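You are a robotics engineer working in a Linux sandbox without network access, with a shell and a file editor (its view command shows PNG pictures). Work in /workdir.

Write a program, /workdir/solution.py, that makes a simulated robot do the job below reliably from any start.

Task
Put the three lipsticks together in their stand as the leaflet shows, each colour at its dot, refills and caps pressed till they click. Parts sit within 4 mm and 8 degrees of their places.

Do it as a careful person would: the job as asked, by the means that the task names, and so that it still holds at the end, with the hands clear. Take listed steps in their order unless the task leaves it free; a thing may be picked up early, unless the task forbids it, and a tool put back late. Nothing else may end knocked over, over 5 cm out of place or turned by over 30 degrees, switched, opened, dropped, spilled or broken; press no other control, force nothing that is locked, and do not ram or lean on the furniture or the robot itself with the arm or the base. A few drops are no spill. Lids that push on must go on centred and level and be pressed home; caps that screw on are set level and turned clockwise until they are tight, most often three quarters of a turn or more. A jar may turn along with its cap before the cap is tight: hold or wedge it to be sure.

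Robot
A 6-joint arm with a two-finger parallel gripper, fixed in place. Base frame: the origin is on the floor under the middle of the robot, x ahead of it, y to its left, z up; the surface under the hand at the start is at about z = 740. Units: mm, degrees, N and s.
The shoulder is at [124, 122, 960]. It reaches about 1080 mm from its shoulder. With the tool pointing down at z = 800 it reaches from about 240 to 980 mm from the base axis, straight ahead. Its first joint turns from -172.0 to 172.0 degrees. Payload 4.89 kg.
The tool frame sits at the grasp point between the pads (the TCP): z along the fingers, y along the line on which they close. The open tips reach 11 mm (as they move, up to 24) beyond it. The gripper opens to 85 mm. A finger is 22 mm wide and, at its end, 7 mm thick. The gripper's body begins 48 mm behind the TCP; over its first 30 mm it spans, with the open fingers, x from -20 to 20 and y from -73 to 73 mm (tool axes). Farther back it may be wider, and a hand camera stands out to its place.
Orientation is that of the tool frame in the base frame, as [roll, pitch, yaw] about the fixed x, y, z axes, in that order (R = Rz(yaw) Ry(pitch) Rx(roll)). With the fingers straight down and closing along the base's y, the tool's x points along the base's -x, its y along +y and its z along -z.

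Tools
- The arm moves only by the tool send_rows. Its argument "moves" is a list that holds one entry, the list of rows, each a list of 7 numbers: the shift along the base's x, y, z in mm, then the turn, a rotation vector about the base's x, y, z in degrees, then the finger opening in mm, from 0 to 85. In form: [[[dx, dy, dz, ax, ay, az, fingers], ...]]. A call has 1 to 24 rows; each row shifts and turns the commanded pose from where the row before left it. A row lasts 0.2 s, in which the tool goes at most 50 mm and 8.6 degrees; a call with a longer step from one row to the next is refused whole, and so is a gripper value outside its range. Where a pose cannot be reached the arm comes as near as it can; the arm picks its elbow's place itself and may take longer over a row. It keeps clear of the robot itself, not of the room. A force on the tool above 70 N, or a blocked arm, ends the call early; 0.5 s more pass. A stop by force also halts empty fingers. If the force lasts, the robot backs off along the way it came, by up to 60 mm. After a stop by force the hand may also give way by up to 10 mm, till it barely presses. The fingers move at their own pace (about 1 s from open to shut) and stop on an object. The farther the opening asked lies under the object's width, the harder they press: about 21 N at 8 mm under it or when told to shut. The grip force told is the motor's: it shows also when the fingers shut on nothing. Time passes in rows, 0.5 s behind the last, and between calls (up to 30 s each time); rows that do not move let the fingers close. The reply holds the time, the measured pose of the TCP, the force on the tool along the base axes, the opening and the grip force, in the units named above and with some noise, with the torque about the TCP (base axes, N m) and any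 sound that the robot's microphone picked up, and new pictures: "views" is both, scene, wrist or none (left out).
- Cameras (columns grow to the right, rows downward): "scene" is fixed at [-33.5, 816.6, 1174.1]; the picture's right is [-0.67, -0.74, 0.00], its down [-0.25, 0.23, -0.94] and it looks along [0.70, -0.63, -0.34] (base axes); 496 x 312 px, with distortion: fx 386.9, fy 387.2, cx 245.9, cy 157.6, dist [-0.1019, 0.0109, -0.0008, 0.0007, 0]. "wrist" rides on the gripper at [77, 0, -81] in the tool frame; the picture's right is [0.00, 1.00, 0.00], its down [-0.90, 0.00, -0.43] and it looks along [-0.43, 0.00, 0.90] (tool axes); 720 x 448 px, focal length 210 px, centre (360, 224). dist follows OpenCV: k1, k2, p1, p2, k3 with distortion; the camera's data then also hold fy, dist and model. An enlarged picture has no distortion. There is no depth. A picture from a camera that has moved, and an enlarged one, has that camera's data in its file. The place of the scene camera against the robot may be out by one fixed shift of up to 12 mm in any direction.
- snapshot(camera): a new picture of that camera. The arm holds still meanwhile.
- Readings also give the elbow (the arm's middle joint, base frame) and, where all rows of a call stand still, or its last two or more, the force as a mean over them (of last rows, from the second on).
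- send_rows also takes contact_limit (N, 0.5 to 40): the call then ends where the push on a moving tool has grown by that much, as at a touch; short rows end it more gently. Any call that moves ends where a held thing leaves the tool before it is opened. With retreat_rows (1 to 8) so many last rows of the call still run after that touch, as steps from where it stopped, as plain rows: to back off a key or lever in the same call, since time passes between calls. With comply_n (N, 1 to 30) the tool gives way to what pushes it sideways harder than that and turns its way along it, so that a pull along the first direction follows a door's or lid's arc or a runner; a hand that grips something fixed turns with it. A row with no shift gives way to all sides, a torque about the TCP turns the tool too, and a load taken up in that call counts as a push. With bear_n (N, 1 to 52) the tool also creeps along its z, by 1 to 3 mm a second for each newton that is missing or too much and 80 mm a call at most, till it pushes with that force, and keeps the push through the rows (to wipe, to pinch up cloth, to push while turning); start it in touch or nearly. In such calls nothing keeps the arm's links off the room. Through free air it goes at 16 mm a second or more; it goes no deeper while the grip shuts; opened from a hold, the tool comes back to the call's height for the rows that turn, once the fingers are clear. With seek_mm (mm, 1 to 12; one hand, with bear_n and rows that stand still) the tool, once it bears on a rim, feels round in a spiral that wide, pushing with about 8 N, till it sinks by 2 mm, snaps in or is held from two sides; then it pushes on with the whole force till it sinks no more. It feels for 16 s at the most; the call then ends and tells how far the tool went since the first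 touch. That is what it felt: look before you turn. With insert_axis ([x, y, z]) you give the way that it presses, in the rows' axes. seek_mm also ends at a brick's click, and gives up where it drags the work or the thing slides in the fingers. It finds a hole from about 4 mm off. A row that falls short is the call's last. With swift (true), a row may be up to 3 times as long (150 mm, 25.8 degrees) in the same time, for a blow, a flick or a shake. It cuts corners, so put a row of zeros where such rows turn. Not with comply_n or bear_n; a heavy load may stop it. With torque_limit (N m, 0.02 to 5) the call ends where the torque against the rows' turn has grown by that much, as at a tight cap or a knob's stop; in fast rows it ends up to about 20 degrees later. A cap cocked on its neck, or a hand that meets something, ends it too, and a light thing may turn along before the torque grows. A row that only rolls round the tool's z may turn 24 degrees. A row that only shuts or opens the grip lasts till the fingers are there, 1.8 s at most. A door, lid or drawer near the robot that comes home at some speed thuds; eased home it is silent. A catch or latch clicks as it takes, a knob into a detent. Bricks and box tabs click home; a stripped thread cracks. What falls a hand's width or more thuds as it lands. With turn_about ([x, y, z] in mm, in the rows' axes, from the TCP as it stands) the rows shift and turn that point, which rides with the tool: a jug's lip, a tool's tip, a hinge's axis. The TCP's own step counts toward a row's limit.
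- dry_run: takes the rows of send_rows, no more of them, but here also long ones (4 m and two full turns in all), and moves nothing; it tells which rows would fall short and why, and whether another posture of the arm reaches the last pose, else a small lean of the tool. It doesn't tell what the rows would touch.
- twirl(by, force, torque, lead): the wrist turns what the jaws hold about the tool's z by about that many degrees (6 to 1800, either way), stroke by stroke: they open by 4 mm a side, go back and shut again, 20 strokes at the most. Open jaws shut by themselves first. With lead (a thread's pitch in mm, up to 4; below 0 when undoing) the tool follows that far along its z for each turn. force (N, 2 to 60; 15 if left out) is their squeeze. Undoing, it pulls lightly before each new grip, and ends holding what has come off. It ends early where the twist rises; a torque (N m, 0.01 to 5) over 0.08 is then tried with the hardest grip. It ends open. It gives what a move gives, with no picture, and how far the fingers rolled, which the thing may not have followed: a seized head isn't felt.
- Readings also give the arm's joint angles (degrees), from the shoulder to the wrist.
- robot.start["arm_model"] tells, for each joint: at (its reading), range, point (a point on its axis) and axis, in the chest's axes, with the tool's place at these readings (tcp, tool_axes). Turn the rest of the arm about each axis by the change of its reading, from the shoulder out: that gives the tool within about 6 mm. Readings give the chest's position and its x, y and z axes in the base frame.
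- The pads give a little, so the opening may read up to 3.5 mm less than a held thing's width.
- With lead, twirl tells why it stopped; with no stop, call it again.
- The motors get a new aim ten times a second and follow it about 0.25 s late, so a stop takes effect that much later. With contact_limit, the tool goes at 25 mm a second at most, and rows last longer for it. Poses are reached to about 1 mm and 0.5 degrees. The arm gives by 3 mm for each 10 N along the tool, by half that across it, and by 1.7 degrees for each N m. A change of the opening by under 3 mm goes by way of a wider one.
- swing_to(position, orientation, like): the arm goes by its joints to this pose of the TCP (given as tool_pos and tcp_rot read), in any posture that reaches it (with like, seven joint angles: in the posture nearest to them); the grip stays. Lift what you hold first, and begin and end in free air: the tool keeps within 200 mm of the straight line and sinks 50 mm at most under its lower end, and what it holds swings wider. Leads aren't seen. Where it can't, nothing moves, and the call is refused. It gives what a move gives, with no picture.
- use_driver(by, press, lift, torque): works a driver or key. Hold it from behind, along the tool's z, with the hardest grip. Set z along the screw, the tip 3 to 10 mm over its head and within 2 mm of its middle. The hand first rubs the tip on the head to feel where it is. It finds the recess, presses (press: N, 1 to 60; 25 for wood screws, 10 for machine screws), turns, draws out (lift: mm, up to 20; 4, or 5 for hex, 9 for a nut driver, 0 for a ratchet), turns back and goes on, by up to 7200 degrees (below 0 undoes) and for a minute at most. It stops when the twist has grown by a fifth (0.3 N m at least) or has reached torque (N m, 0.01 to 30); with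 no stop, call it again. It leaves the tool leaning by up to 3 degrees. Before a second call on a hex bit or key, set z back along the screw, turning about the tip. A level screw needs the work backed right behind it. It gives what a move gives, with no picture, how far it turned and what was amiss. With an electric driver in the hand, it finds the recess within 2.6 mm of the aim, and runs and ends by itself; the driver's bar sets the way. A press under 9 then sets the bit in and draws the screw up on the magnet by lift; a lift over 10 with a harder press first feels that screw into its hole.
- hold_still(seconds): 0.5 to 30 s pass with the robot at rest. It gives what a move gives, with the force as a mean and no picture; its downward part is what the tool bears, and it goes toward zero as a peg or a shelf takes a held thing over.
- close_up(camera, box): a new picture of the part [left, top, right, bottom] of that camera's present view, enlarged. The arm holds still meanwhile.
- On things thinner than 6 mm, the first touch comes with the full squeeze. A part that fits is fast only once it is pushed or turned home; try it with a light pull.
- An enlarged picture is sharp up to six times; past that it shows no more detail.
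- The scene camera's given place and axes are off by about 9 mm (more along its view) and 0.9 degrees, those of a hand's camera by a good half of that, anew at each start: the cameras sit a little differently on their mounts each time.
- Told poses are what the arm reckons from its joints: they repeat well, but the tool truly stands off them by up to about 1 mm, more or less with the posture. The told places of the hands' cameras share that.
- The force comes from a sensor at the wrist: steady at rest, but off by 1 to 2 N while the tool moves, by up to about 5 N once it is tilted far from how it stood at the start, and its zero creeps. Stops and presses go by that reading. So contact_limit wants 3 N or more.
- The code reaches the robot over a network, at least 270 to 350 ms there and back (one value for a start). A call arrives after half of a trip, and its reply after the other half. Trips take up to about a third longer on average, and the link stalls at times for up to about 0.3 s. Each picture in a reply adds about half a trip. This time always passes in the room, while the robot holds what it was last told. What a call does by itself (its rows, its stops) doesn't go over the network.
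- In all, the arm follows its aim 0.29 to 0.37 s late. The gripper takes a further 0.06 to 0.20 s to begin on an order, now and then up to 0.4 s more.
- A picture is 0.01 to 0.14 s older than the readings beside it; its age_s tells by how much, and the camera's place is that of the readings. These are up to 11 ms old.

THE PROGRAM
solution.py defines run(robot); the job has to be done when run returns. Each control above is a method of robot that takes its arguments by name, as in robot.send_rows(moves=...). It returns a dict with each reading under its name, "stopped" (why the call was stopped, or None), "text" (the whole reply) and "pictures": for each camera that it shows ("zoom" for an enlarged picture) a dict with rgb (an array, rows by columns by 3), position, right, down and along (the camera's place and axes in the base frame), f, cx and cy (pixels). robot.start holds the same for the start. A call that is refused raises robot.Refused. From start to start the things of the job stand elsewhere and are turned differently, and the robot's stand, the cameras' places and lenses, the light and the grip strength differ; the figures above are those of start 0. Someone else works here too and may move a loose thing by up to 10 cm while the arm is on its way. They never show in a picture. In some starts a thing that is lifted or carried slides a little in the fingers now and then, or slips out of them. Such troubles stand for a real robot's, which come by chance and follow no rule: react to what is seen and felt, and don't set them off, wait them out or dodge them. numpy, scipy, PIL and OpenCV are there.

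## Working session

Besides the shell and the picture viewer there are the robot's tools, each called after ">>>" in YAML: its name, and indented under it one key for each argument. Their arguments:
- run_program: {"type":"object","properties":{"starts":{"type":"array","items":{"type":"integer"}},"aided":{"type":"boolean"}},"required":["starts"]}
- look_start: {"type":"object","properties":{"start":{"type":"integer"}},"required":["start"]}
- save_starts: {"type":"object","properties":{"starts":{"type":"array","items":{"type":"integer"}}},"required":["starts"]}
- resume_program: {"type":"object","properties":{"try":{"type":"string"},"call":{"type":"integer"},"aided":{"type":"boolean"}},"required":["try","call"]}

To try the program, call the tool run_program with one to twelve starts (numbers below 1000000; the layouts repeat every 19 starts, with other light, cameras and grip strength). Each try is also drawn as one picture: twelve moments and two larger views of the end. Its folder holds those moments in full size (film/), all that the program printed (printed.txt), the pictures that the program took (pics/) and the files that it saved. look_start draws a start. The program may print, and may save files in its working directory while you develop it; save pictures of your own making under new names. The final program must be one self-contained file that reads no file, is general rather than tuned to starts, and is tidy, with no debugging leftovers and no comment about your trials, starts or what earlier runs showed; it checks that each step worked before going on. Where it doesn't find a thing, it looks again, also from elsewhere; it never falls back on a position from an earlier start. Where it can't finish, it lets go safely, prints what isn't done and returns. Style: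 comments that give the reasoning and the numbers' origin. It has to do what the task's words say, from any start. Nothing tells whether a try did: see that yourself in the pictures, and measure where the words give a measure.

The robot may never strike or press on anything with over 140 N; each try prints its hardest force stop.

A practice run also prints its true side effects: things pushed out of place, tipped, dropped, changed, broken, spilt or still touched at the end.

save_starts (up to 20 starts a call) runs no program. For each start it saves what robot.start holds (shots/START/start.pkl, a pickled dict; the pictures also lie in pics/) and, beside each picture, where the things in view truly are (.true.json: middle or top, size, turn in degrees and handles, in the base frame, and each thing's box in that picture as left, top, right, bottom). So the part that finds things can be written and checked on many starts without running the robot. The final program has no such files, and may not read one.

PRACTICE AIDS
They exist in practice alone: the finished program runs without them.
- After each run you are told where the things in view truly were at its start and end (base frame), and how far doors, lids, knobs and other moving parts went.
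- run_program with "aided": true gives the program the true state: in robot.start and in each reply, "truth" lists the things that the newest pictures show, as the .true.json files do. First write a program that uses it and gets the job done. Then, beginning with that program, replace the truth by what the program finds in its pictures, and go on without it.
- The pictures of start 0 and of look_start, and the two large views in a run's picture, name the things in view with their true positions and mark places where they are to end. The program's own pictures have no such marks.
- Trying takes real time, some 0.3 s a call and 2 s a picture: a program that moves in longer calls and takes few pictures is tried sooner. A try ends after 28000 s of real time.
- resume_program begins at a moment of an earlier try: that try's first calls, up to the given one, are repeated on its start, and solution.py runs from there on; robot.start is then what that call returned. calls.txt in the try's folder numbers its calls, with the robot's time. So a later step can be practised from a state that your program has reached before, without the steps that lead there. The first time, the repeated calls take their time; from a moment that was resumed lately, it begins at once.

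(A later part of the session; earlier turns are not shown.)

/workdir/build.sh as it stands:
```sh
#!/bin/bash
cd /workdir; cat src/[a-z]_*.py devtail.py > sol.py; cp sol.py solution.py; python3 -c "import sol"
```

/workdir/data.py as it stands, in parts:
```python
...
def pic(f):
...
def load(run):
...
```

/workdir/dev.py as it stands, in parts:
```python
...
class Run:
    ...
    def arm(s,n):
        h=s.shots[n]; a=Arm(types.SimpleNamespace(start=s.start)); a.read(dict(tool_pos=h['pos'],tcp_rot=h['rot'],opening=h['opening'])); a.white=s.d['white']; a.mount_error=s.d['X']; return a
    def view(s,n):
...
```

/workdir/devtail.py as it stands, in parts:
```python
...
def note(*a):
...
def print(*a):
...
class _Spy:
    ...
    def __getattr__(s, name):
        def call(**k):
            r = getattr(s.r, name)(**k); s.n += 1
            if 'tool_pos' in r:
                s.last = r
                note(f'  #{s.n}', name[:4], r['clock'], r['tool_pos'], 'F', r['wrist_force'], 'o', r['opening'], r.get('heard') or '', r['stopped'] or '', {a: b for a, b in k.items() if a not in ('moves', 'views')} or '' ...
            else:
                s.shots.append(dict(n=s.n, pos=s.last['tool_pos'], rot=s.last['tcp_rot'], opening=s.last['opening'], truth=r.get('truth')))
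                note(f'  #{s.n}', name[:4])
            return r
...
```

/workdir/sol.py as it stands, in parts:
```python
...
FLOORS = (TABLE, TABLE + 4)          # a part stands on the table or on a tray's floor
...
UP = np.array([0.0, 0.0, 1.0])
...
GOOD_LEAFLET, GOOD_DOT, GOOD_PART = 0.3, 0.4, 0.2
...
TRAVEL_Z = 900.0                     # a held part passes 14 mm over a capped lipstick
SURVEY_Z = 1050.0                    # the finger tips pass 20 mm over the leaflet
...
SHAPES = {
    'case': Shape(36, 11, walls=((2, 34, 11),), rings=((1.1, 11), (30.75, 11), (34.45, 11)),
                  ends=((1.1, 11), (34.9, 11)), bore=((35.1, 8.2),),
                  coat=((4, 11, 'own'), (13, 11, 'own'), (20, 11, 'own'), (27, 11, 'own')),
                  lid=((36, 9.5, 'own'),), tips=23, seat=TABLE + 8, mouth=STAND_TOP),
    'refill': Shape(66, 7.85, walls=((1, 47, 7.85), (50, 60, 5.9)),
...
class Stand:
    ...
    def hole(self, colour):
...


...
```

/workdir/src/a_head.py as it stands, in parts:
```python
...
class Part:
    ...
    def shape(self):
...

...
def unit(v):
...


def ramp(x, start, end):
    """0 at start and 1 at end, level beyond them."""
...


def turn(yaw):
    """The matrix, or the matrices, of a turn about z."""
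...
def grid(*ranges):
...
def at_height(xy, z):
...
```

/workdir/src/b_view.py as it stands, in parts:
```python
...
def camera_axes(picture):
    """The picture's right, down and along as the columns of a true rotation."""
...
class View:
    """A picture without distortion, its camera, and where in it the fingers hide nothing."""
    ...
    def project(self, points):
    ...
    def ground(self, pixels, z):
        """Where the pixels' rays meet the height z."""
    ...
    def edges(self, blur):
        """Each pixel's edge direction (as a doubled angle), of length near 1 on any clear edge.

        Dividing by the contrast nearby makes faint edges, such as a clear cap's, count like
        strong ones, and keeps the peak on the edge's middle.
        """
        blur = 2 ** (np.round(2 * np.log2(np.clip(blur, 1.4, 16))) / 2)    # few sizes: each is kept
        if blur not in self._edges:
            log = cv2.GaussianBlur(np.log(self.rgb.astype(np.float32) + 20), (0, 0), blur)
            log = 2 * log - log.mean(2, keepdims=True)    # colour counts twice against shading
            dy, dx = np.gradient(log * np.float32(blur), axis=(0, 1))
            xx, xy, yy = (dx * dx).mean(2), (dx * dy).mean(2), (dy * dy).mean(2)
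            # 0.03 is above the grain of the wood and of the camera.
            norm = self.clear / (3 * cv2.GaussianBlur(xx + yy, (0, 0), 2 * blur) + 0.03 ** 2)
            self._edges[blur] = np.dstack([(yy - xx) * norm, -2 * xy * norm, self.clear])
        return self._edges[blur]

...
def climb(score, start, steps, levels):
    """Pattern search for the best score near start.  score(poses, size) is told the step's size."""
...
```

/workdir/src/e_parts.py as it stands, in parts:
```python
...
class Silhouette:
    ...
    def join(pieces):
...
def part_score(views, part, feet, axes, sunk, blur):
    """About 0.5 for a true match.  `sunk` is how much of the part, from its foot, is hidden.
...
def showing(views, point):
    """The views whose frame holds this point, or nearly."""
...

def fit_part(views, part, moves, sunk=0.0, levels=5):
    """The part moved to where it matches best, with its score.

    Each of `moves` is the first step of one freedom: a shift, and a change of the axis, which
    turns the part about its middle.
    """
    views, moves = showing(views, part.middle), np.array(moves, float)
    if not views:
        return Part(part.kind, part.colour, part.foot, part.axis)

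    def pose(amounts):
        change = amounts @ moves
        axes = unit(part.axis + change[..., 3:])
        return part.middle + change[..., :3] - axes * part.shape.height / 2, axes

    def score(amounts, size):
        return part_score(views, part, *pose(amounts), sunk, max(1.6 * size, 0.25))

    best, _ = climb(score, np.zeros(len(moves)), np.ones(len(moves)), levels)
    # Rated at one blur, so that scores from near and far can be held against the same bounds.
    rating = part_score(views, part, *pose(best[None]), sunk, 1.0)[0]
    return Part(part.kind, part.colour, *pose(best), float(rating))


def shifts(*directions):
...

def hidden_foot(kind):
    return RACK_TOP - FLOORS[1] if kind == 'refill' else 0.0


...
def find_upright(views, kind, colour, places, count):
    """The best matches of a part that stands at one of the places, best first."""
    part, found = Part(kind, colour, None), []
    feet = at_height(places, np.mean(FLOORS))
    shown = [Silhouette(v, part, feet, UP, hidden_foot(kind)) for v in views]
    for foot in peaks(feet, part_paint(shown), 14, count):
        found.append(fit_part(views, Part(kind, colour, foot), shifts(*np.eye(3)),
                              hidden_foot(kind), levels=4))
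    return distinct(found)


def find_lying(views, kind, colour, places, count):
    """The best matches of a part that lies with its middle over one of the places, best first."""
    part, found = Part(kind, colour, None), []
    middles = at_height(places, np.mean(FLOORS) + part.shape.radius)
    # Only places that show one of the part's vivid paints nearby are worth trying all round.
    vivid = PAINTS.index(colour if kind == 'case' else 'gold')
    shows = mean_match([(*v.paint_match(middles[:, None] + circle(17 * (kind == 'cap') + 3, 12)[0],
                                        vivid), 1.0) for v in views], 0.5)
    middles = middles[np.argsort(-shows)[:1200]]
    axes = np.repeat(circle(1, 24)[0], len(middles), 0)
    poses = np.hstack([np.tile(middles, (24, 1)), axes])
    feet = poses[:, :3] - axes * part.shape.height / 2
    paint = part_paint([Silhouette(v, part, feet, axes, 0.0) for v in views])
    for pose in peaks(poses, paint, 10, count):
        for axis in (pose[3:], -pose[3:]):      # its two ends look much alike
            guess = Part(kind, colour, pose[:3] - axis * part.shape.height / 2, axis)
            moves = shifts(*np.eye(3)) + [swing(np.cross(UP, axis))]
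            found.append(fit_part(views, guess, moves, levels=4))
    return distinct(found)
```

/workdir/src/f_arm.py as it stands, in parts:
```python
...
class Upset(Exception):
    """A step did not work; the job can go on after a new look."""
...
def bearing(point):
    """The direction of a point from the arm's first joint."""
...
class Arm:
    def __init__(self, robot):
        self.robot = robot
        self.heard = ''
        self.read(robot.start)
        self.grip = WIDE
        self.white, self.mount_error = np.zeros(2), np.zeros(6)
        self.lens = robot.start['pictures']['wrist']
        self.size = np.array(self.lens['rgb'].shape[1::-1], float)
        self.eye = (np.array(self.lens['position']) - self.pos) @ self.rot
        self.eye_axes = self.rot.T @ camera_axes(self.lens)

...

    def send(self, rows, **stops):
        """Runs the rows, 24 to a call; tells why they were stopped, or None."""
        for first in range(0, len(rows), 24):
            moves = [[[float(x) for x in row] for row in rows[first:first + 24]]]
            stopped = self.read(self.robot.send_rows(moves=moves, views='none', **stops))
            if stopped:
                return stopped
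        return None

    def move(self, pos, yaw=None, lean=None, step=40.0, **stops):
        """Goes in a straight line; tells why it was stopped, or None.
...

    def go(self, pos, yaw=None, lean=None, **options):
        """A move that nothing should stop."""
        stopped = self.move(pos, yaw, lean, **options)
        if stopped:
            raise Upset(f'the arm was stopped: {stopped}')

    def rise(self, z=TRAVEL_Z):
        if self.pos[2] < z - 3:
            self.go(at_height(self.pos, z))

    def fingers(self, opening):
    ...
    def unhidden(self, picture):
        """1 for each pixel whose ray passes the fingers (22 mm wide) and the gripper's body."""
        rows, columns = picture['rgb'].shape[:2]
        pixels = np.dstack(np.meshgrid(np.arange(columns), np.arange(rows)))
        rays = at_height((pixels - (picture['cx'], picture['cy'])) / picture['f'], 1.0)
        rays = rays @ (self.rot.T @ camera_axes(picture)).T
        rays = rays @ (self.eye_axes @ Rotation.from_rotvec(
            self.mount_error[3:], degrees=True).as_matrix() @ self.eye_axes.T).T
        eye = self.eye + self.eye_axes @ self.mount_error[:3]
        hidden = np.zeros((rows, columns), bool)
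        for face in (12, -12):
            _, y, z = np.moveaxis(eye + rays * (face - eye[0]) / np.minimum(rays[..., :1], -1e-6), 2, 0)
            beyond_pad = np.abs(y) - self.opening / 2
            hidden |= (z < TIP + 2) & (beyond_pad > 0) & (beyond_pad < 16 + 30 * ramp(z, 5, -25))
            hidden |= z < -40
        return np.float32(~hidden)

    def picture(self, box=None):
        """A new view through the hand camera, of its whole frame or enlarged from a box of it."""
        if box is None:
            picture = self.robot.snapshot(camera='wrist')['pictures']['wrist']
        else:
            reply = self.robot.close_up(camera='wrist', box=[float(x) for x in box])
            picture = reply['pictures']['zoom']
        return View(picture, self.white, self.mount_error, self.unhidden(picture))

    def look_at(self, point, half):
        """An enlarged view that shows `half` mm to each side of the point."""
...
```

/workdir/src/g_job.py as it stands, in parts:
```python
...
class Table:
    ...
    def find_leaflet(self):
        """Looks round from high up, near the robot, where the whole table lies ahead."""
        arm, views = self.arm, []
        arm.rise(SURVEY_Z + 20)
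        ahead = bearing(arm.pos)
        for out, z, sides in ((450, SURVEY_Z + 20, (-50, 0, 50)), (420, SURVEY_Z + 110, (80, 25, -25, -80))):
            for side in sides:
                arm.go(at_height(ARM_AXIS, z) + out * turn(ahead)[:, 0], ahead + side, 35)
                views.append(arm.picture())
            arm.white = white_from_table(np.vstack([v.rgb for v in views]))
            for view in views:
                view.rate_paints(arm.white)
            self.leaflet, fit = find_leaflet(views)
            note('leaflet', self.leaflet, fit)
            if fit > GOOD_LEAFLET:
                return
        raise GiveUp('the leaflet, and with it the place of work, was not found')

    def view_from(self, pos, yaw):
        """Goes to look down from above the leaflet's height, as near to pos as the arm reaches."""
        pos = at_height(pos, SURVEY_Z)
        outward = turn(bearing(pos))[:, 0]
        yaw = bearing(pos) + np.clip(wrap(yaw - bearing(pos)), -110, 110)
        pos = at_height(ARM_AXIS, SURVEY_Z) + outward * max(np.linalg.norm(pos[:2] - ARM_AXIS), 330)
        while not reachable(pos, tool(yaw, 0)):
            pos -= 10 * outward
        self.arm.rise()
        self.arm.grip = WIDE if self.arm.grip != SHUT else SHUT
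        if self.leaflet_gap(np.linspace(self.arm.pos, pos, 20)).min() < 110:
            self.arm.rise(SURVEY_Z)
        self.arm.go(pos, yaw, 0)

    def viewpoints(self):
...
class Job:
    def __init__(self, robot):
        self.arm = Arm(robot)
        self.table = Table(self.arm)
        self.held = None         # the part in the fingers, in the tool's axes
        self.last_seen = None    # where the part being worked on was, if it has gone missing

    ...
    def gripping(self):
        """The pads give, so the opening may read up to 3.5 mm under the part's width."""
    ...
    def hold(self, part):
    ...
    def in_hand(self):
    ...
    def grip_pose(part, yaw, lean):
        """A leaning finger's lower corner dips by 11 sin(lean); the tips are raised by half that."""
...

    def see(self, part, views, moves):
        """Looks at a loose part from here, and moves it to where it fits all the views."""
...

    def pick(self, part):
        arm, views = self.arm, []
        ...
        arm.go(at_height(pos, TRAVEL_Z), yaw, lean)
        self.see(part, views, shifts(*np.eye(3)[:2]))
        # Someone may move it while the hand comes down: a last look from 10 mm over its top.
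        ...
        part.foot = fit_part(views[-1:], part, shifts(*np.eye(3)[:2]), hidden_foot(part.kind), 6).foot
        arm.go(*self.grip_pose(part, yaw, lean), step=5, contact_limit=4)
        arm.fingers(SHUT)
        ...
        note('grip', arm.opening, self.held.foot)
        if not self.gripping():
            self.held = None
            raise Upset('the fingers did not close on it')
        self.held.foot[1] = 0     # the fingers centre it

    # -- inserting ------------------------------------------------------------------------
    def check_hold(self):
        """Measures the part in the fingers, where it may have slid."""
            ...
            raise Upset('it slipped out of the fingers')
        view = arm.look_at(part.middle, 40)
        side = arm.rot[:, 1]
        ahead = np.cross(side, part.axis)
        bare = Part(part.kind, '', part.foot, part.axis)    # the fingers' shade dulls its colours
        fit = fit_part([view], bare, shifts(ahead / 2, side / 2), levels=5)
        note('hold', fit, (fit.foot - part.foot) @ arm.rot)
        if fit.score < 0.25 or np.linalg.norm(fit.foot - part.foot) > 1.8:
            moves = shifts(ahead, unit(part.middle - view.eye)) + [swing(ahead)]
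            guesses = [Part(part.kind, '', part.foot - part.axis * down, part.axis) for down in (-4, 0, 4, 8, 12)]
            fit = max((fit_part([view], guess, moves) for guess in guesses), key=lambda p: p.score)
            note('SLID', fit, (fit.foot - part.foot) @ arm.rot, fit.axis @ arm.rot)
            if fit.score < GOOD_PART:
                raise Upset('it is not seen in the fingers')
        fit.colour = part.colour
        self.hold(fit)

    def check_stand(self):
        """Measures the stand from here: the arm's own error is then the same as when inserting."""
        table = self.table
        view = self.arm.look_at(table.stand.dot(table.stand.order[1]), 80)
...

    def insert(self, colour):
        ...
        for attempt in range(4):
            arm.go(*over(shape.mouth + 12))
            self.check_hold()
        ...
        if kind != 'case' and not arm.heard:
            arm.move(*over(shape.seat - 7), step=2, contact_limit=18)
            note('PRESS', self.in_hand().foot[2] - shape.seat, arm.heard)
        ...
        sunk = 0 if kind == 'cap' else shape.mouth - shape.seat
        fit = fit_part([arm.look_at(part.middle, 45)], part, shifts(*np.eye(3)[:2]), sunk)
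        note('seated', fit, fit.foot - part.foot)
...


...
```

```bash
cd /workdir; python3 - <<'E'
def sub(f,a,b,cnt=1):
    s=open(f).read(); assert s.count(a)>=1,(f,a); open(f,'w').write(s.replace(a,b))
def between(f,a,b,new):
    s=open(f).read(); i=s.index(a); j=s.index(b,i) if b else len(s); open(f,'w').write(s[:i]+new+s[j:])
f='src/e_parts.py'
between(f,'def fit_part(','def hidden_foot(','''def shift(direction, reach, stride=1.0):
    """A freedom of fit_part: along a direction, up to `reach` mm each way."""
    return np.append(stride * np.asarray(direction, float), np.zeros(3)), reach / stride


def swing(direction, reach):
    """A freedom of fit_part: the axis leans to that direction, up to `reach` degrees each way."""
    per_mm = 0.06       # about what moves the part's ends by 1 mm
    return np.append(np.zeros(3), per_mm * direction), np.radians(reach) / per_mm


def level_shifts(reach):
    return [shift((1, 0, 0), reach), shift((0, 1, 0), reach)]


def fit_part(views, part, freedoms, sunk=0.0, step=0.6):
    """The part moved to where it matches best, with its score.

    All poses within the freedoms are tried, `step` mm apart, since a part has many edges side by
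    side that would trap a plain climb; the best is then refined.
    """
    views, moves = showing(views, part.middle), np.array([move for move, _ in freedoms])
    if not views:
        return Part(part.kind, part.colour, part.foot, part.axis)

    def pose(amounts):
        change = amounts @ moves
        axes = unit(part.axis + change[..., 3:])
        return part.middle + change[..., :3] - axes * part.shape.height / 2, axes

    def score(amounts, blur):
        return part_score(views, part, *pose(amounts), sunk, blur)

    tried = grid(*[step * np.arange(-(reach // step), reach // step + 1) for _, reach in freedoms])
    values = np.concatenate([score(tried[i:i + 2000], 0.8 * step) for i in range(0, len(tried), 2000)])
    best, _ = climb(lambda amounts, size: score(amounts, max(0.8 * step * size, 0.35)),
                    tried[np.argmax(values)], np.full(len(moves), step / 2), 4)
    return Part(part.kind, part.colour, *pose(best), float(score(best[None], 0.5)[0]))


''')
sub(f,'''        found.append(fit_part(views, Part(kind, colour, foot), shifts(*np.eye(3)),
                              hidden_foot(kind), levels=4))''','''        found.append(fit_part(views, Part(kind, colour, foot), level_shifts(6) + [shift(UP, 2)],
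                              hidden_foot(kind), step=2))''')
sub(f,'''            moves = shifts(*np.eye(3)) + [swing(np.cross(UP, axis))]
            found.append(fit_part(views, guess, moves, levels=4))''','''            side = np.cross(UP, axis)
            freedoms = [shift(axis, 8), shift(side, 4), shift(UP, 2), swing(side, 14)]
            found.append(fit_part(views, guess, freedoms, step=2))''')
sub('src/b_view.py','np.clip(blur, 1.4, 16)','np.clip(blur, 1.4, 11)')
f='src/f_arm.py'
between(f,"        self.eye = (np.array(self.lens","    def send(",'''        self.mounts = []
        self.place_by(self.lens)

    def read(self, reply):
        self.pos = np.array(reply['tool_pos'], float)
        self.rot = Rotation.from_euler('xyz', reply['tcp_rot'], degrees=True).as_matrix()
        self.opening = reply['opening']
        self.heard += str(reply.get('heard') or '')
        return reply.get('stopped') or ('out of reach' if 'out of reach' in reply['text'] else None)

    def place_by(self, picture):
        """Takes the tool's pose from a picture's camera, so that the two agree exactly.

        The camera's told place in the tool is averaged over all pictures: each pair of readings
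        gives it to about 0.3 mm.
        """
        eye, axes = np.array(picture['position'], float), camera_axes(picture)
        self.mounts.append(np.vstack([(eye - self.pos) @ self.rot, self.rot.T @ axes]))
        mount = np.mean(self.mounts, 0)
        self.eye, self.eye_axes = mount[0], Rotation.from_matrix(mount[1:]).as_matrix()
        self.rot = axes @ self.eye_axes.T
        self.pos = eye - self.rot @ self.eye

    @property
    def yaw(self):
        return np.degrees(np.arctan2(-self.rot[0, 1], self.rot[1, 1]))

    @property
    def lean(self):
        return np.degrees(np.arctan2(self.rot[:, 2] @ turn(self.yaw)[:, 0], -self.rot[2, 2]))

''')
sub(f,'''    def go(self, pos, yaw=None''','''    def slide(self, by, step=40.0, **stops):
        """A shift without any turn.  Straight down, it keeps its line to about 0.15 mm."""
        count = int(np.linalg.norm(by) / step) + 1
        return self.send([[*by / count, 0, 0, 0, self.grip]] * count + [[0] * 6 + [self.grip]], **stops)

    def go(self, pos, yaw=None''')
sub(f,'''        if self.pos[2] < z - 3:
            self.go(at_height(self.pos, z))
''','''        """Straight up to this height, if the tool is below it."""
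        stopped = self.pos[2] < z - 3 and self.slide(UP * (z - self.pos[2]))
        if stopped and self.pos[2] < TRAVEL_Z - 5:
            raise Upset(f'the arm was stopped: {stopped}')
''')
sub(f,'''        return View(picture, self.white''','''        self.place_by(picture)
        return View(picture, self.white''')
sub(f,'''        rays = rays @ (self.rot.T @ camera_axes(picture)).T
        rays = rays @ (self.eye_axes @ Rotation.from_rotvec(
            self.mount_error[3:], degrees=True).as_matrix() @ self.eye_axes.T).T
''','''        rays = rays @ (self.eye_axes @ Rotation.from_rotvec(self.mount_error[3:], degrees=True).as_matrix()).T
''')
sub(f,"(beyond_pad > 0) & (beyond_pad < 16 + 30 * ramp(z, 5, -25))","(beyond_pad > -0.5) & (beyond_pad < 16 + 30 * ramp(z, 0, -30))")
f='src/g_job.py'
between(f,'''        """Looks round from high up''',"            arm.white = white_from_table",'''        """Looks round from above the start; the picture's wide side reaches 750 mm and more."""
        arm, views = self.arm, []
        arm.rise(SURVEY_Z + 80)
        pos = arm.pos
        for lean, sides in ((0, (-70, 0, 70)), (20, (105, 35, -35, -105))):
            for side in sides:
                arm.move(pos, bearing(pos) + side, lean)    # a pose that falls short serves too
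                views.append(arm.picture())
''')
sub(f,"        self.arm.go(pos, yaw, 0)\n","        self.arm.move(pos, yaw, 0)\n")
between(f,"    def see(self","    def pick(",'''    def see(self, part, reach):
        """Looks at a loose part from here and moves it to where it is seen."""
        view = self.arm.look_at(part.middle, 45)
        fit = fit_part([view], part, level_shifts(reach), hidden_foot(part.kind))
        note('see', fit, fit.foot - part.foot)
        if fit.score < GOOD_PART:
            raise Upset('it is not where it was')
        part.foot = fit.foot
        return view

''')
between(f,"        self.see(part, views, shifts(*np.eye(3)[:2]))","        arm.go(*self.grip_pose(part, yaw, lean), step=5",'''        views.append(self.see(part, 8))
        # Someone may move it while the hand comes down: a last look from 10 mm over its top.
        over = UP * (part.shape.height - part.shape.tips + 10)
        arm.go(self.grip_pose(part, yaw, lean)[0] + over, yaw, lean)
        views.append(self.see(part, 4))
        # Only on the right floor do the two views, and the part's size in them, agree.
        fits = [fit_part(views, Part(part.kind, part.colour, views[-1].ground(views[-1].project(part.foot), z)),
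                         level_shifts(1.5), hidden_foot(part.kind)) for z in FLOORS]
        note('floor', *fits)
        part.foot = max(fits, key=lambda p: p.score).foot
''')
sub(f,"        self.held.foot[1] = 0     # the fingers centre it\n","        self.held.foot[1] = np.median(self.between_pads)     # the fingers centre it\n")
sub(f,"        self.last_seen = None    # where","        self.between_pads = [0.0]    # where held parts were seen along the closing line\n        self.last_seen = None    # where")
between(f,"        view = arm.look_at(part.middle, 40)","    def check_stand",'''        view = arm.look_at(part.middle, 40)
        part, side = self.in_hand(), arm.rot[:, 1]
        bare = Part(part.kind, '', part.foot, part.axis)    # the fingers' shade dulls its colours
        ahead, ray = np.cross(side, part.axis), unit(part.middle - view.eye)
        fit = fit_part([view], bare, [shift(ahead, 1.2), shift(side, 1.5)], step=0.3)
        # One view hardly tells depth, so the wider search counts only if it fits clearly better.
        bare.foot = bare.foot + side * ((fit.foot - bare.foot) @ side)
        slid = fit_part([view], bare, [shift(np.cross(side, ray), 12), shift(ray, 12, 4), swing(ahead, 16)])
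        note('hold', fit, (fit.foot - part.foot) @ arm.rot, 'free', (slid.foot - fit.foot) @ arm.rot, slid.axis @ ahead, slid.score - fit.score)
        if slid.score > fit.score + 0.06:
            note('SLID')
            fit = slid
        if fit.score < GOOD_PART:
            raise Upset('it is not seen in the fingers')
        fit.colour = part.colour
        self.hold(fit)
        self.between_pads.append(self.held.foot[1])

''')
between(f,"            arm.go(*over(shape.mouth + 12))","            if not self.gripping():\n                raise Upset('it slipped out of the fingers')\n            if short",'''            arm.go(*over(shape.mouth + 10))
            self.check_hold()
            arm.go(*over(shape.mouth + 4))
            # The joints stick and slip by about 0.4 mm sideways: nudge till it is centred.
            for nudges in range(8):
                miss = at_height(table.stand.hole(colour) - self.in_hand().foot, 0.0)
                if np.linalg.norm(miss) < (0.3 if kind == 'case' else 0.5):
                    break
                arm.slide(0.7 * miss)
            arm.heard = ''
            stopped = arm.slide(UP * (shape.seat - 3 - self.in_hand().foot[2]), step=3, contact_limit=8)
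            short = self.in_hand().foot[2] - shape.seat
            note('INSERT', kind, colour, 'nudges', nudges, miss[:2], 'short', short, arm.heard, (stopped or '')[:20])
''')
sub(f,"arm.move(*over(shape.seat - 7), step=2, contact_limit=18)","arm.slide(-6 * UP, step=2, contact_limit=18)")
sub(f,"""fit_part([arm.look_at(part.middle, 45)], part, shifts(*np.eye(3)[:2]), sunk)""","""fit_part([arm.look_at(part.middle, 45)], Part(kind, '', part.foot), level_shifts(3), sunk)""")
sub('devtail.py',"r.get('heard') or '', r['stopped'] or ''","r.get('heard') or '', (r['stopped'] or '')[:70], 'SHORT' if 'out of reach' in r['text'] else ''")
sub('dev.py',"opening=h['opening']))","opening=h['opening'],text=''))")
E
./build.sh; cat > t.py <<'E'
from dev import *
D=pickle.load(open('D.pkl','rb')); res={k:[] for k in SHAPES}; t0=time.time()
st=pickle.load(open('shots/0/start.pkl','rb'))
def view(s,w,X):
    a=Arm(types.SimpleNamespace(start=st)); a.pos,a.rot,a.opening=s['pos'],s['R'],s['opening']; a.mount_error=X; p=pic(s['file']); return View(p,w,X,a.unhidden(p))
for d in D[::2]:
    kind=d['kind']; sk=hidden_foot(kind); V={t:view(d[t][0],d['w'],d['X']) for t in ('hover','near','over','done')}
    p0=Part(kind,d['col'],d['near'][1]+[2,-1.5,0])
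    a=fit_part([V['hover']],p0,level_shifts(8),sk); b=fit_part([V['near']],a,level_shifts(4),sk); vn=V['near']
    fl=[fit_part([V['hover'],vn],Part(kind,d['col'],vn.ground(vn.project(b.foot),z)),level_shifts(1.5),sk).score for z in FLOORS]
    if p0.foot[2]>742: fl=fl[::-1]
    off=fit_part([V['hover']],Part(kind,d['col'],p0.foot+[14,14,0]),level_shifts(8),sk)
    R=d['over'][0]['R']; q0=Part(kind,'',d['over'][1]); side=R[:,1]; fw=unit(np.cross(side,UP)); vo=V['over']; ray=unit(q0.middle-vo.eye)
    q=fit_part([vo],q0,[shift(fw,2),shift(side,2)],step=.3)
    q2=fit_part([vo],q,[shift(np.cross(side,ray),12),shift(ray,12,4),swing(fw,16)])
    q3=fit_part([vo],Part(kind,'',q.foot+[0,0,4]),[shift(fw,1.2),shift(side,1.5)],step=.3)
    seat=d['done'][1]; sk={'case':16,'refill':28,'cap':0}[kind]; e=fit_part([V['done']],Part(kind,'',seat),level_shifts(3),sk)
    res[kind].append([a.score,b.score,off.score,q.score,e.score,fl[0]-fl[1],*((q.foot-q0.foot)@R)[:2],*((q2.foot-q.foot)@R)[::2],np.degrees(q2.axis@fw),q2.score-q.score,q2.score-q3.score,*((e.foot-seat)@turn(d['stand'][2]))[:2]])
print('       s_hov s_near s_off s_hand s_done floor| hand-truth x y | free-fixed x z tilt  gain gain4| done x y',time.time()-t0)
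for k,r in res.items():
    r=np.array(r); print(k)
    for nm,f in (('mean',np.mean),('std',np.std),('min',np.min),('max',np.max)): print(f'{nm:5}',' '.join(f'{x:6.2f}' for x in f(r,0)))
E
python3 t.py
```

```text
       s_hov s_near s_off s_hand s_done floor| hand-truth x y | free-fixed x z tilt  gain gain4| done x y 30.41521191596985
case
mean    0.53   0.57   0.05   0.42   0.57   0.20   0.07   0.16  -0.31   0.42  -0.01   0.01   0.23  -0.15   0.20
std     0.07   0.04   0.02   0.04   0.03   0.04   0.46   0.50   0.35   0.31   0.46   0.01   0.04   0.31   0.36
min     0.40   0.50   0.02   0.36   0.51   0.13  -0.99  -0.81  -0.77  -0.18  -1.03   0.00   0.16  -0.74  -0.22
max     0.64   0.63   0.09   0.50   0.61   0.28   0.96   0.92   0.50   0.86   0.77   0.02   0.33   0.26   1.02
refill
mean    0.52   0.59   0.03   0.49   0.50   0.06  -0.52   0.18  -0.19   0.65   0.51   0.02   0.17  -0.63   0.46
std     0.06   0.04   0.01   0.04   0.05   0.02   0.78   0.46   0.89   1.94   1.02   0.01   0.09   0.85   0.59
min     0.40   0.53   0.01   0.42   0.43   0.04  -1.76  -0.84  -2.54  -1.82  -0.77   0.00   0.06  -1.72  -0.52
max     0.60   0.65   0.06   0.58   0.59   0.11   1.24   0.73   0.89   5.73   3.09   0.05   0.32   1.39   1.41
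cap
mean    0.66   0.69   0.04   0.55   0.49   0.18  -0.46   0.17  -0.19   0.26   0.02   0.02   0.20  -0.35   0.50
std     0.06   0.05   0.04   0.04   0.07   0.04   0.56   0.46   0.60   0.59   0.42   0.02   0.06   0.35   0.44
min     0.56   0.59   0.01   0.51   0.40   0.09  -1.32  -0.60  -1.22  -1.07  -0.64   0.00   0.09  -0.85  -0.19
max     0.76   0.80   0.18   0.63   0.62   0.24   0.92   1.05   1.37   1.27   0.90   0.06   0.31   0.25   1.33
```

```bash
cd /workdir && cat build.sh && wc -l src/*.py devtail.py && cat src/a_head.py src/b_view.py
```

```text
#!/bin/bash
cd /workdir; cat src/[a-z]_*.py devtail.py > sol.py; cp sol.py solution.py; python3 -c "import sol"
  118 src/a_head.py
  148 src/b_view.py
   68 src/c_leaf.py
  129 src/d_stand.py
  179 src/e_parts.py
  178 src/f_arm.py
  444 src/g_job.py
   38 devtail.py
 1302 total
"""Puts three lipsticks together in their stand: cases, then refills, then caps.

Every thing is found by matching a model of its outline and its colours to pictures of the
hand camera.  Each part is looked at again just before it is gripped and just before it goes in,
and each step is checked by feel and by sight.  Units are mm, degrees and N.
"""
import itertools
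from dataclasses import dataclass, field

import cv2
import numpy as np
from scipy import ndimage
from scipy.optimize import least_squares
from scipy.spatial.transform import Rotation

# ---------------------------------------------------------------------------------------------
# The things.  Their sizes were measured on enlarged pictures of the product.
# ---------------------------------------------------------------------------------------------
TABLE = 740.0
FLOORS = (TABLE, TABLE + 4)          # a part stands on the table or on a tray's floor
RACK_TOP = TABLE + 22                # the rack hides the lowest 18 mm of a refill
STAND_TOP = TABLE + 24
STAND_HALF = (90.0, 35.0)
DOT_RADIUS, DOT_PITCH = 7.0, 55.0
DOT_Y, HOLE_Y = -22.0, 4.4           # the two rows, across the stand from its middle
LEAFLET_HALF, LEAFLET_SLOPE = 213.0, 310.0
LEAFLET_RISE = np.array([0.52, 0.0, 0.854])  # up its face: it leans back by 31 degrees
COLOURS = ('purple', 'orange', 'red')        # as the leaflet lists them
PAINTS = COLOURS + ('gold', 'grey', 'wood', 'black')
UP = np.array([0.0, 0.0, 1.0])

# Bounds on the match scores, about half of what the true things score.
GOOD_LEAFLET, GOOD_DOT, GOOD_PART = 0.3, 0.4, 0.2

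# The arm and the hand, from the robot's data.
ARM_AXIS = np.array([60.0, 0.0])     # of the first joint
SHOULDER_Z = 960.0
TIP = 23.0                           # the finger tips beyond the TCP, at 20 to 40 mm of opening
WIDE, READY, SHUT = 85.0, 40.0, 0.0  # openings: to look, round a part (9 mm a side), to grip
TRAVEL_Z = 900.0                     # a held part passes 14 mm over a capped lipstick
SURVEY_Z = 1050.0                    # the finger tips pass 20 mm over the leaflet


@dataclass(frozen=True)
class Shape:
    """A turned part.  Heights count from its foot; the paint 'own' is the part's colour."""
    height: float
    radius: float
    walls: tuple      # (from, to, radius): straight flanks
    rings: tuple      # (height, radius): rims and changes of colour, seen on the near side
    ends: tuple       # (height, radius) of the foot's and the top's rim, seen all round
    bore: tuple       # (height, radius) of an opening in the top, if there is one
    coat: tuple       # (height, radius, paint) on the flank
    lid: tuple        # (height, radius, paint) on the top face
    tips: float       # where the finger tips take it: clear of what it is pushed into
    seat: float       # z of its foot when it is home
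    mouth: float      # z at which its foot meets the stand or the part below it


SHAPES = {
    'case': Shape(36, 11, walls=((2, 34, 11),), rings=((1.1, 11), (30.75, 11), (34.45, 11)),
                  ends=((1.1, 11), (34.9, 11)), bore=((35.1, 8.2),),
                  coat=((4, 11, 'own'), (13, 11, 'own'), (20, 11, 'own'), (27, 11, 'own')),
                  lid=((36, 9.5, 'own'),), tips=23, seat=TABLE + 8, mouth=STAND_TOP),
    'refill': Shape(66, 7.85, walls=((1, 47, 7.85), (50, 60, 5.9)),
                    rings=((0.4, 7.85), (25.8, 7.85), (48, 6)), ends=((0.4, 7.85), (64.4, 3)),
                    bore=(), coat=((22, 8, 'black'), (32, 8, 'gold'), (42, 8, 'gold'),
                                   (54, 6, 'own'), (60, 5.5, 'own')),
                    lid=((64, 2.5, 'own'),), tips=33, seat=TABLE + 16, mouth=TABLE + 44),
    'cap': Shape(45, 11, walls=((1, 43, 11),), rings=((0.3, 11), (5.8, 11), (41.55, 11)),
                 ends=((0.3, 11), (43.8, 11)), bore=(),
                 coat=((3, 11, 'gold'), (16, 11, 'grey'), (24, 11, 'grey'), (32, 11, 'grey')),
                 lid=((45, 6.5, 'gold'),), tips=24, seat=TABLE + 44.5, mouth=TABLE + 82),
}


@dataclass(eq=False)
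class Part:
    kind: str
    colour: str                      # 'clear' for a cap
    foot: np.ndarray                 # the middle of its lower end
    axis: np.ndarray = field(default_factory=UP.copy)
    score: float = 0.0

    @property
    def shape(self):
        return SHAPES[self.kind]

    @property
    def middle(self):
        return self.foot + self.axis * self.shape.height / 2

    @property
    def upright(self):
        return self.axis[2] > 0.9


def unit(v):
    return v / np.maximum(np.linalg.norm(v, axis=-1, keepdims=True), 1e-9)


def ramp(x, start, end):
    """0 at start and 1 at end, level beyond them."""
    return np.clip((x - start) / (end - start), 0, 1)


def turn(yaw):
    """The matrix, or the matrices, of a turn about z."""
    return Rotation.from_rotvec(np.multiply.outer(yaw, UP), degrees=True).as_matrix()


def grid(*ranges):
    return np.stack(np.meshgrid(*ranges, indexing='ij'), -1).reshape(-1, len(ranges))


def at_height(xy, z):
    xy = np.asarray(xy, float)[..., :2]
    return np.concatenate([xy, np.broadcast_to(z, xy.shape[:-1])[..., None]], -1)


# ---------------------------------------------------------------------------------------------
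# Pictures, and how well a model matches them
# ---------------------------------------------------------------------------------------------
def camera_axes(picture):
    """The picture's right, down and along as the columns of a true rotation."""
    u, _, vt = np.linalg.svd(np.array([picture[k] for k in ('right', 'down', 'along')], float).T)
    return u @ vt


def tints(rgb):
    """log(red / green) and log(green / blue): they do not change with the exposure."""
    log = np.log(cv2.GaussianBlur(rgb.astype(np.float32), (0, 0), 0.8) + 6)
    return log[..., :2] - log[..., 1:]


def white_from_table(rgb):
    """A camera's colour cast, roughly: the table is the largest yellowish thing in view."""
    tint = tints(rgb)[rgb.max(2) > 45]
    if len(tint) == 0:
        return np.zeros(2)
    yellowest = tint[tint[:, 1] > np.percentile(tint[:, 1], 85) - 0.1]
    return np.median(yellowest, 0) - (0.12, 0.26)    # the wood's tint against white marble


class View:
    """A picture without distortion, its camera, and where in it the fingers hide nothing."""

    def __init__(self, picture, white, mount_error=np.zeros(6), clear=None):
        self.rgb = np.asarray(picture['rgb'])
        self.told = np.array(picture['position'], float), camera_axes(picture)
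        self.f = float(picture['f'])
        self.centre = np.array([picture['cx'], picture['cy']]) - 0.5   # pixels count from corners
        self.clear = np.ones(self.rgb.shape[:2], np.float32) if clear is None else clear
        self.correct(mount_error)
        self.rate_paints(white)
        self._edges = {}

    def correct(self, mount_error):
        """Takes the camera to be off its told place by a shift and a turn, in its own axes."""
        eye, axes = self.told
        self.eye = eye + axes @ mount_error[:3]
        self.axes = axes @ Rotation.from_rotvec(mount_error[3:], degrees=True).as_matrix()

    def rate_paints(self, white):
        """Rates each pixel from 0 to 1 for each of PAINTS; the bounds lie between measured tints."""
        a, b = np.moveaxis(tints(self.rgb) - np.float32(white), 2, 0)
        hue, chroma = np.degrees(np.arctan2(b, a)), np.hypot(a, b)

        def hues(low, high):
            return ramp(hue, low - 5, low + 5) * ramp(hue, high + 5, high - 5)

        # Wood has the hue of gold but a chroma near 0.25; nothing else here is red or purple.
        tinted, vivid = ramp(chroma, 0.2, 0.35), ramp(chroma, 0.38, 0.55)
        yellow = ramp(0.42 * a + 0.9 * b, 0.09, 0.18)
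        light = self.rgb.max(2) / max(np.percentile(self.rgb.max(2), 80), 1)
        maps = {'purple': tinted * hues(-95, -17), 'red': tinted * hues(-17, 28),
                'orange': vivid * hues(28, 61), 'gold': vivid * hues(61, 100),
                'grey': (1 - yellow) * ramp(chroma, 0.4, 0.28),
                'wood': yellow * ramp(chroma, 0.65, 0.5) * hues(45, 90),
                'black': ramp(light, 0.45, 0.25) * (1 - vivid)}
        self.paints = np.stack([maps[paint] for paint in PAINTS], -1).astype(np.float32)

    def project(self, points):
        q = (points - self.eye) @ self.axes
        return q[..., :2] / np.maximum(q[..., 2:], 1e-3) * self.f + self.centre

    def rays(self, pixels):
        return at_height((pixels - self.centre) / self.f, 1.0) @ self.axes.T

    def ground(self, pixels, z):
        """Where the pixels' rays meet the height z."""
        ray = self.rays(pixels)
        return self.eye + ray * (z - self.eye[2]) / ray[..., 2:]

    def scale(self, point):
        """Pixels for each mm at that point."""
        return self.f / max((point - self.eye) @ self.axes[:, 2], 30)

    def edges(self, blur):
        """Each pixel's edge direction (as a doubled angle), of length near 1 on any clear edge.

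        Dividing by the contrast nearby makes faint edges, such as a clear cap's, count like
        strong ones, and keeps the peak on the edge's middle.
        """
        blur = 2 ** (np.round(2 * np.log2(np.clip(blur, 1.4, 11))) / 2)    # few sizes: each is kept
        if blur not in self._edges:
            log = cv2.GaussianBlur(np.log(self.rgb.astype(np.float32) + 20), (0, 0), blur)
            log = 2 * log - log.mean(2, keepdims=True)    # colour counts twice against shading
            dy, dx = np.gradient(log * np.float32(blur), axis=(0, 1))
            xx, xy, yy = (dx * dx).mean(2), (dx * dy).mean(2), (dy * dy).mean(2)
            # 0.03 is above the grain of the wood and of the camera.
            norm = self.clear / (3 * cv2.GaussianBlur(xx + yy, (0, 0), 2 * blur) + 0.03 ** 2)
            self._edges[blur] = np.dstack([(yy - xx) * norm, -2 * xy * norm, self.clear])
        return self._edges[blur]

    def edge_match(self, points, tangents, blur):
        """For each point: how much of an edge runs along its tangent, and whether it is in view."""
        uv = self.project(points)
        du, dv = np.moveaxis(unit(self.project(points + 0.1 * tangents) - uv), -1, 0)
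        uv = np.clip(uv, -9, 9999).astype(np.float32)
        seen = cv2.remap(self.edges(blur), uv[..., 0], uv[..., 1], cv2.INTER_LINEAR)
        return seen[..., 0] * (du * du - dv * dv) + seen[..., 1] * 2 * du * dv, seen[..., 2]

    def paint_match(self, points, paints):
        """For each point: how well it shows its paint, and whether it is in view."""
        u, v = np.moveaxis(np.rint(np.clip(self.project(points), -9, 9999)).astype(int), -1, 0)
        rows, columns = self.clear.shape
        inside = (u >= 0) & (u < columns) & (v >= 0) & (v < rows)
        u, v = u * inside, v * inside
        seen = inside * self.clear[v, u]
        return self.paints[v, u, paints] * seen, seen


def mean_match(matches, least):
    """The weighted mean over (match, seen, weight) of several views, for each pose tried.

    A pose of which less than `least` of one whole view is seen loses in proportion.
    """
    total = sum((match * weight).sum(-1) for match, _, weight in matches)
    seen = sum((seen * weight).sum(-1) for _, seen, weight in matches)
    whole = np.max([np.broadcast_to(w, m.shape).sum(-1) for m, _, w in matches], 0)
    return total / np.maximum(seen, least * whole + 1e-6)


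def climb(score, start, steps, levels):
    """Pattern search for the best score near start.  score(poses, size) is told the step's size."""
    pose = np.array(start, float)
    pattern = grid(*[(0, -s, s) if s else (0,) for s in steps])
    for level in range(levels):
        size = 0.5 ** level
        for _ in range(6):
            values = score(pose + pattern * size, size)
            best = int(np.argmax(values))
            pose = pose + pattern[best] * size
            if best == 0:
                break
    return pose, float(values[best])


def peaks(poses, values, apart, count):
    """The best poses that lie at least `apart` from each other in x and y."""
    found, values = [], np.array(values, float)
    while len(found) < count and values.max() > -np.inf:
        found.append(poses[np.argmax(values)])
        values[np.linalg.norm(poses[:, :2] - found[-1][:2], axis=1) < apart] = -np.inf
    return found
```

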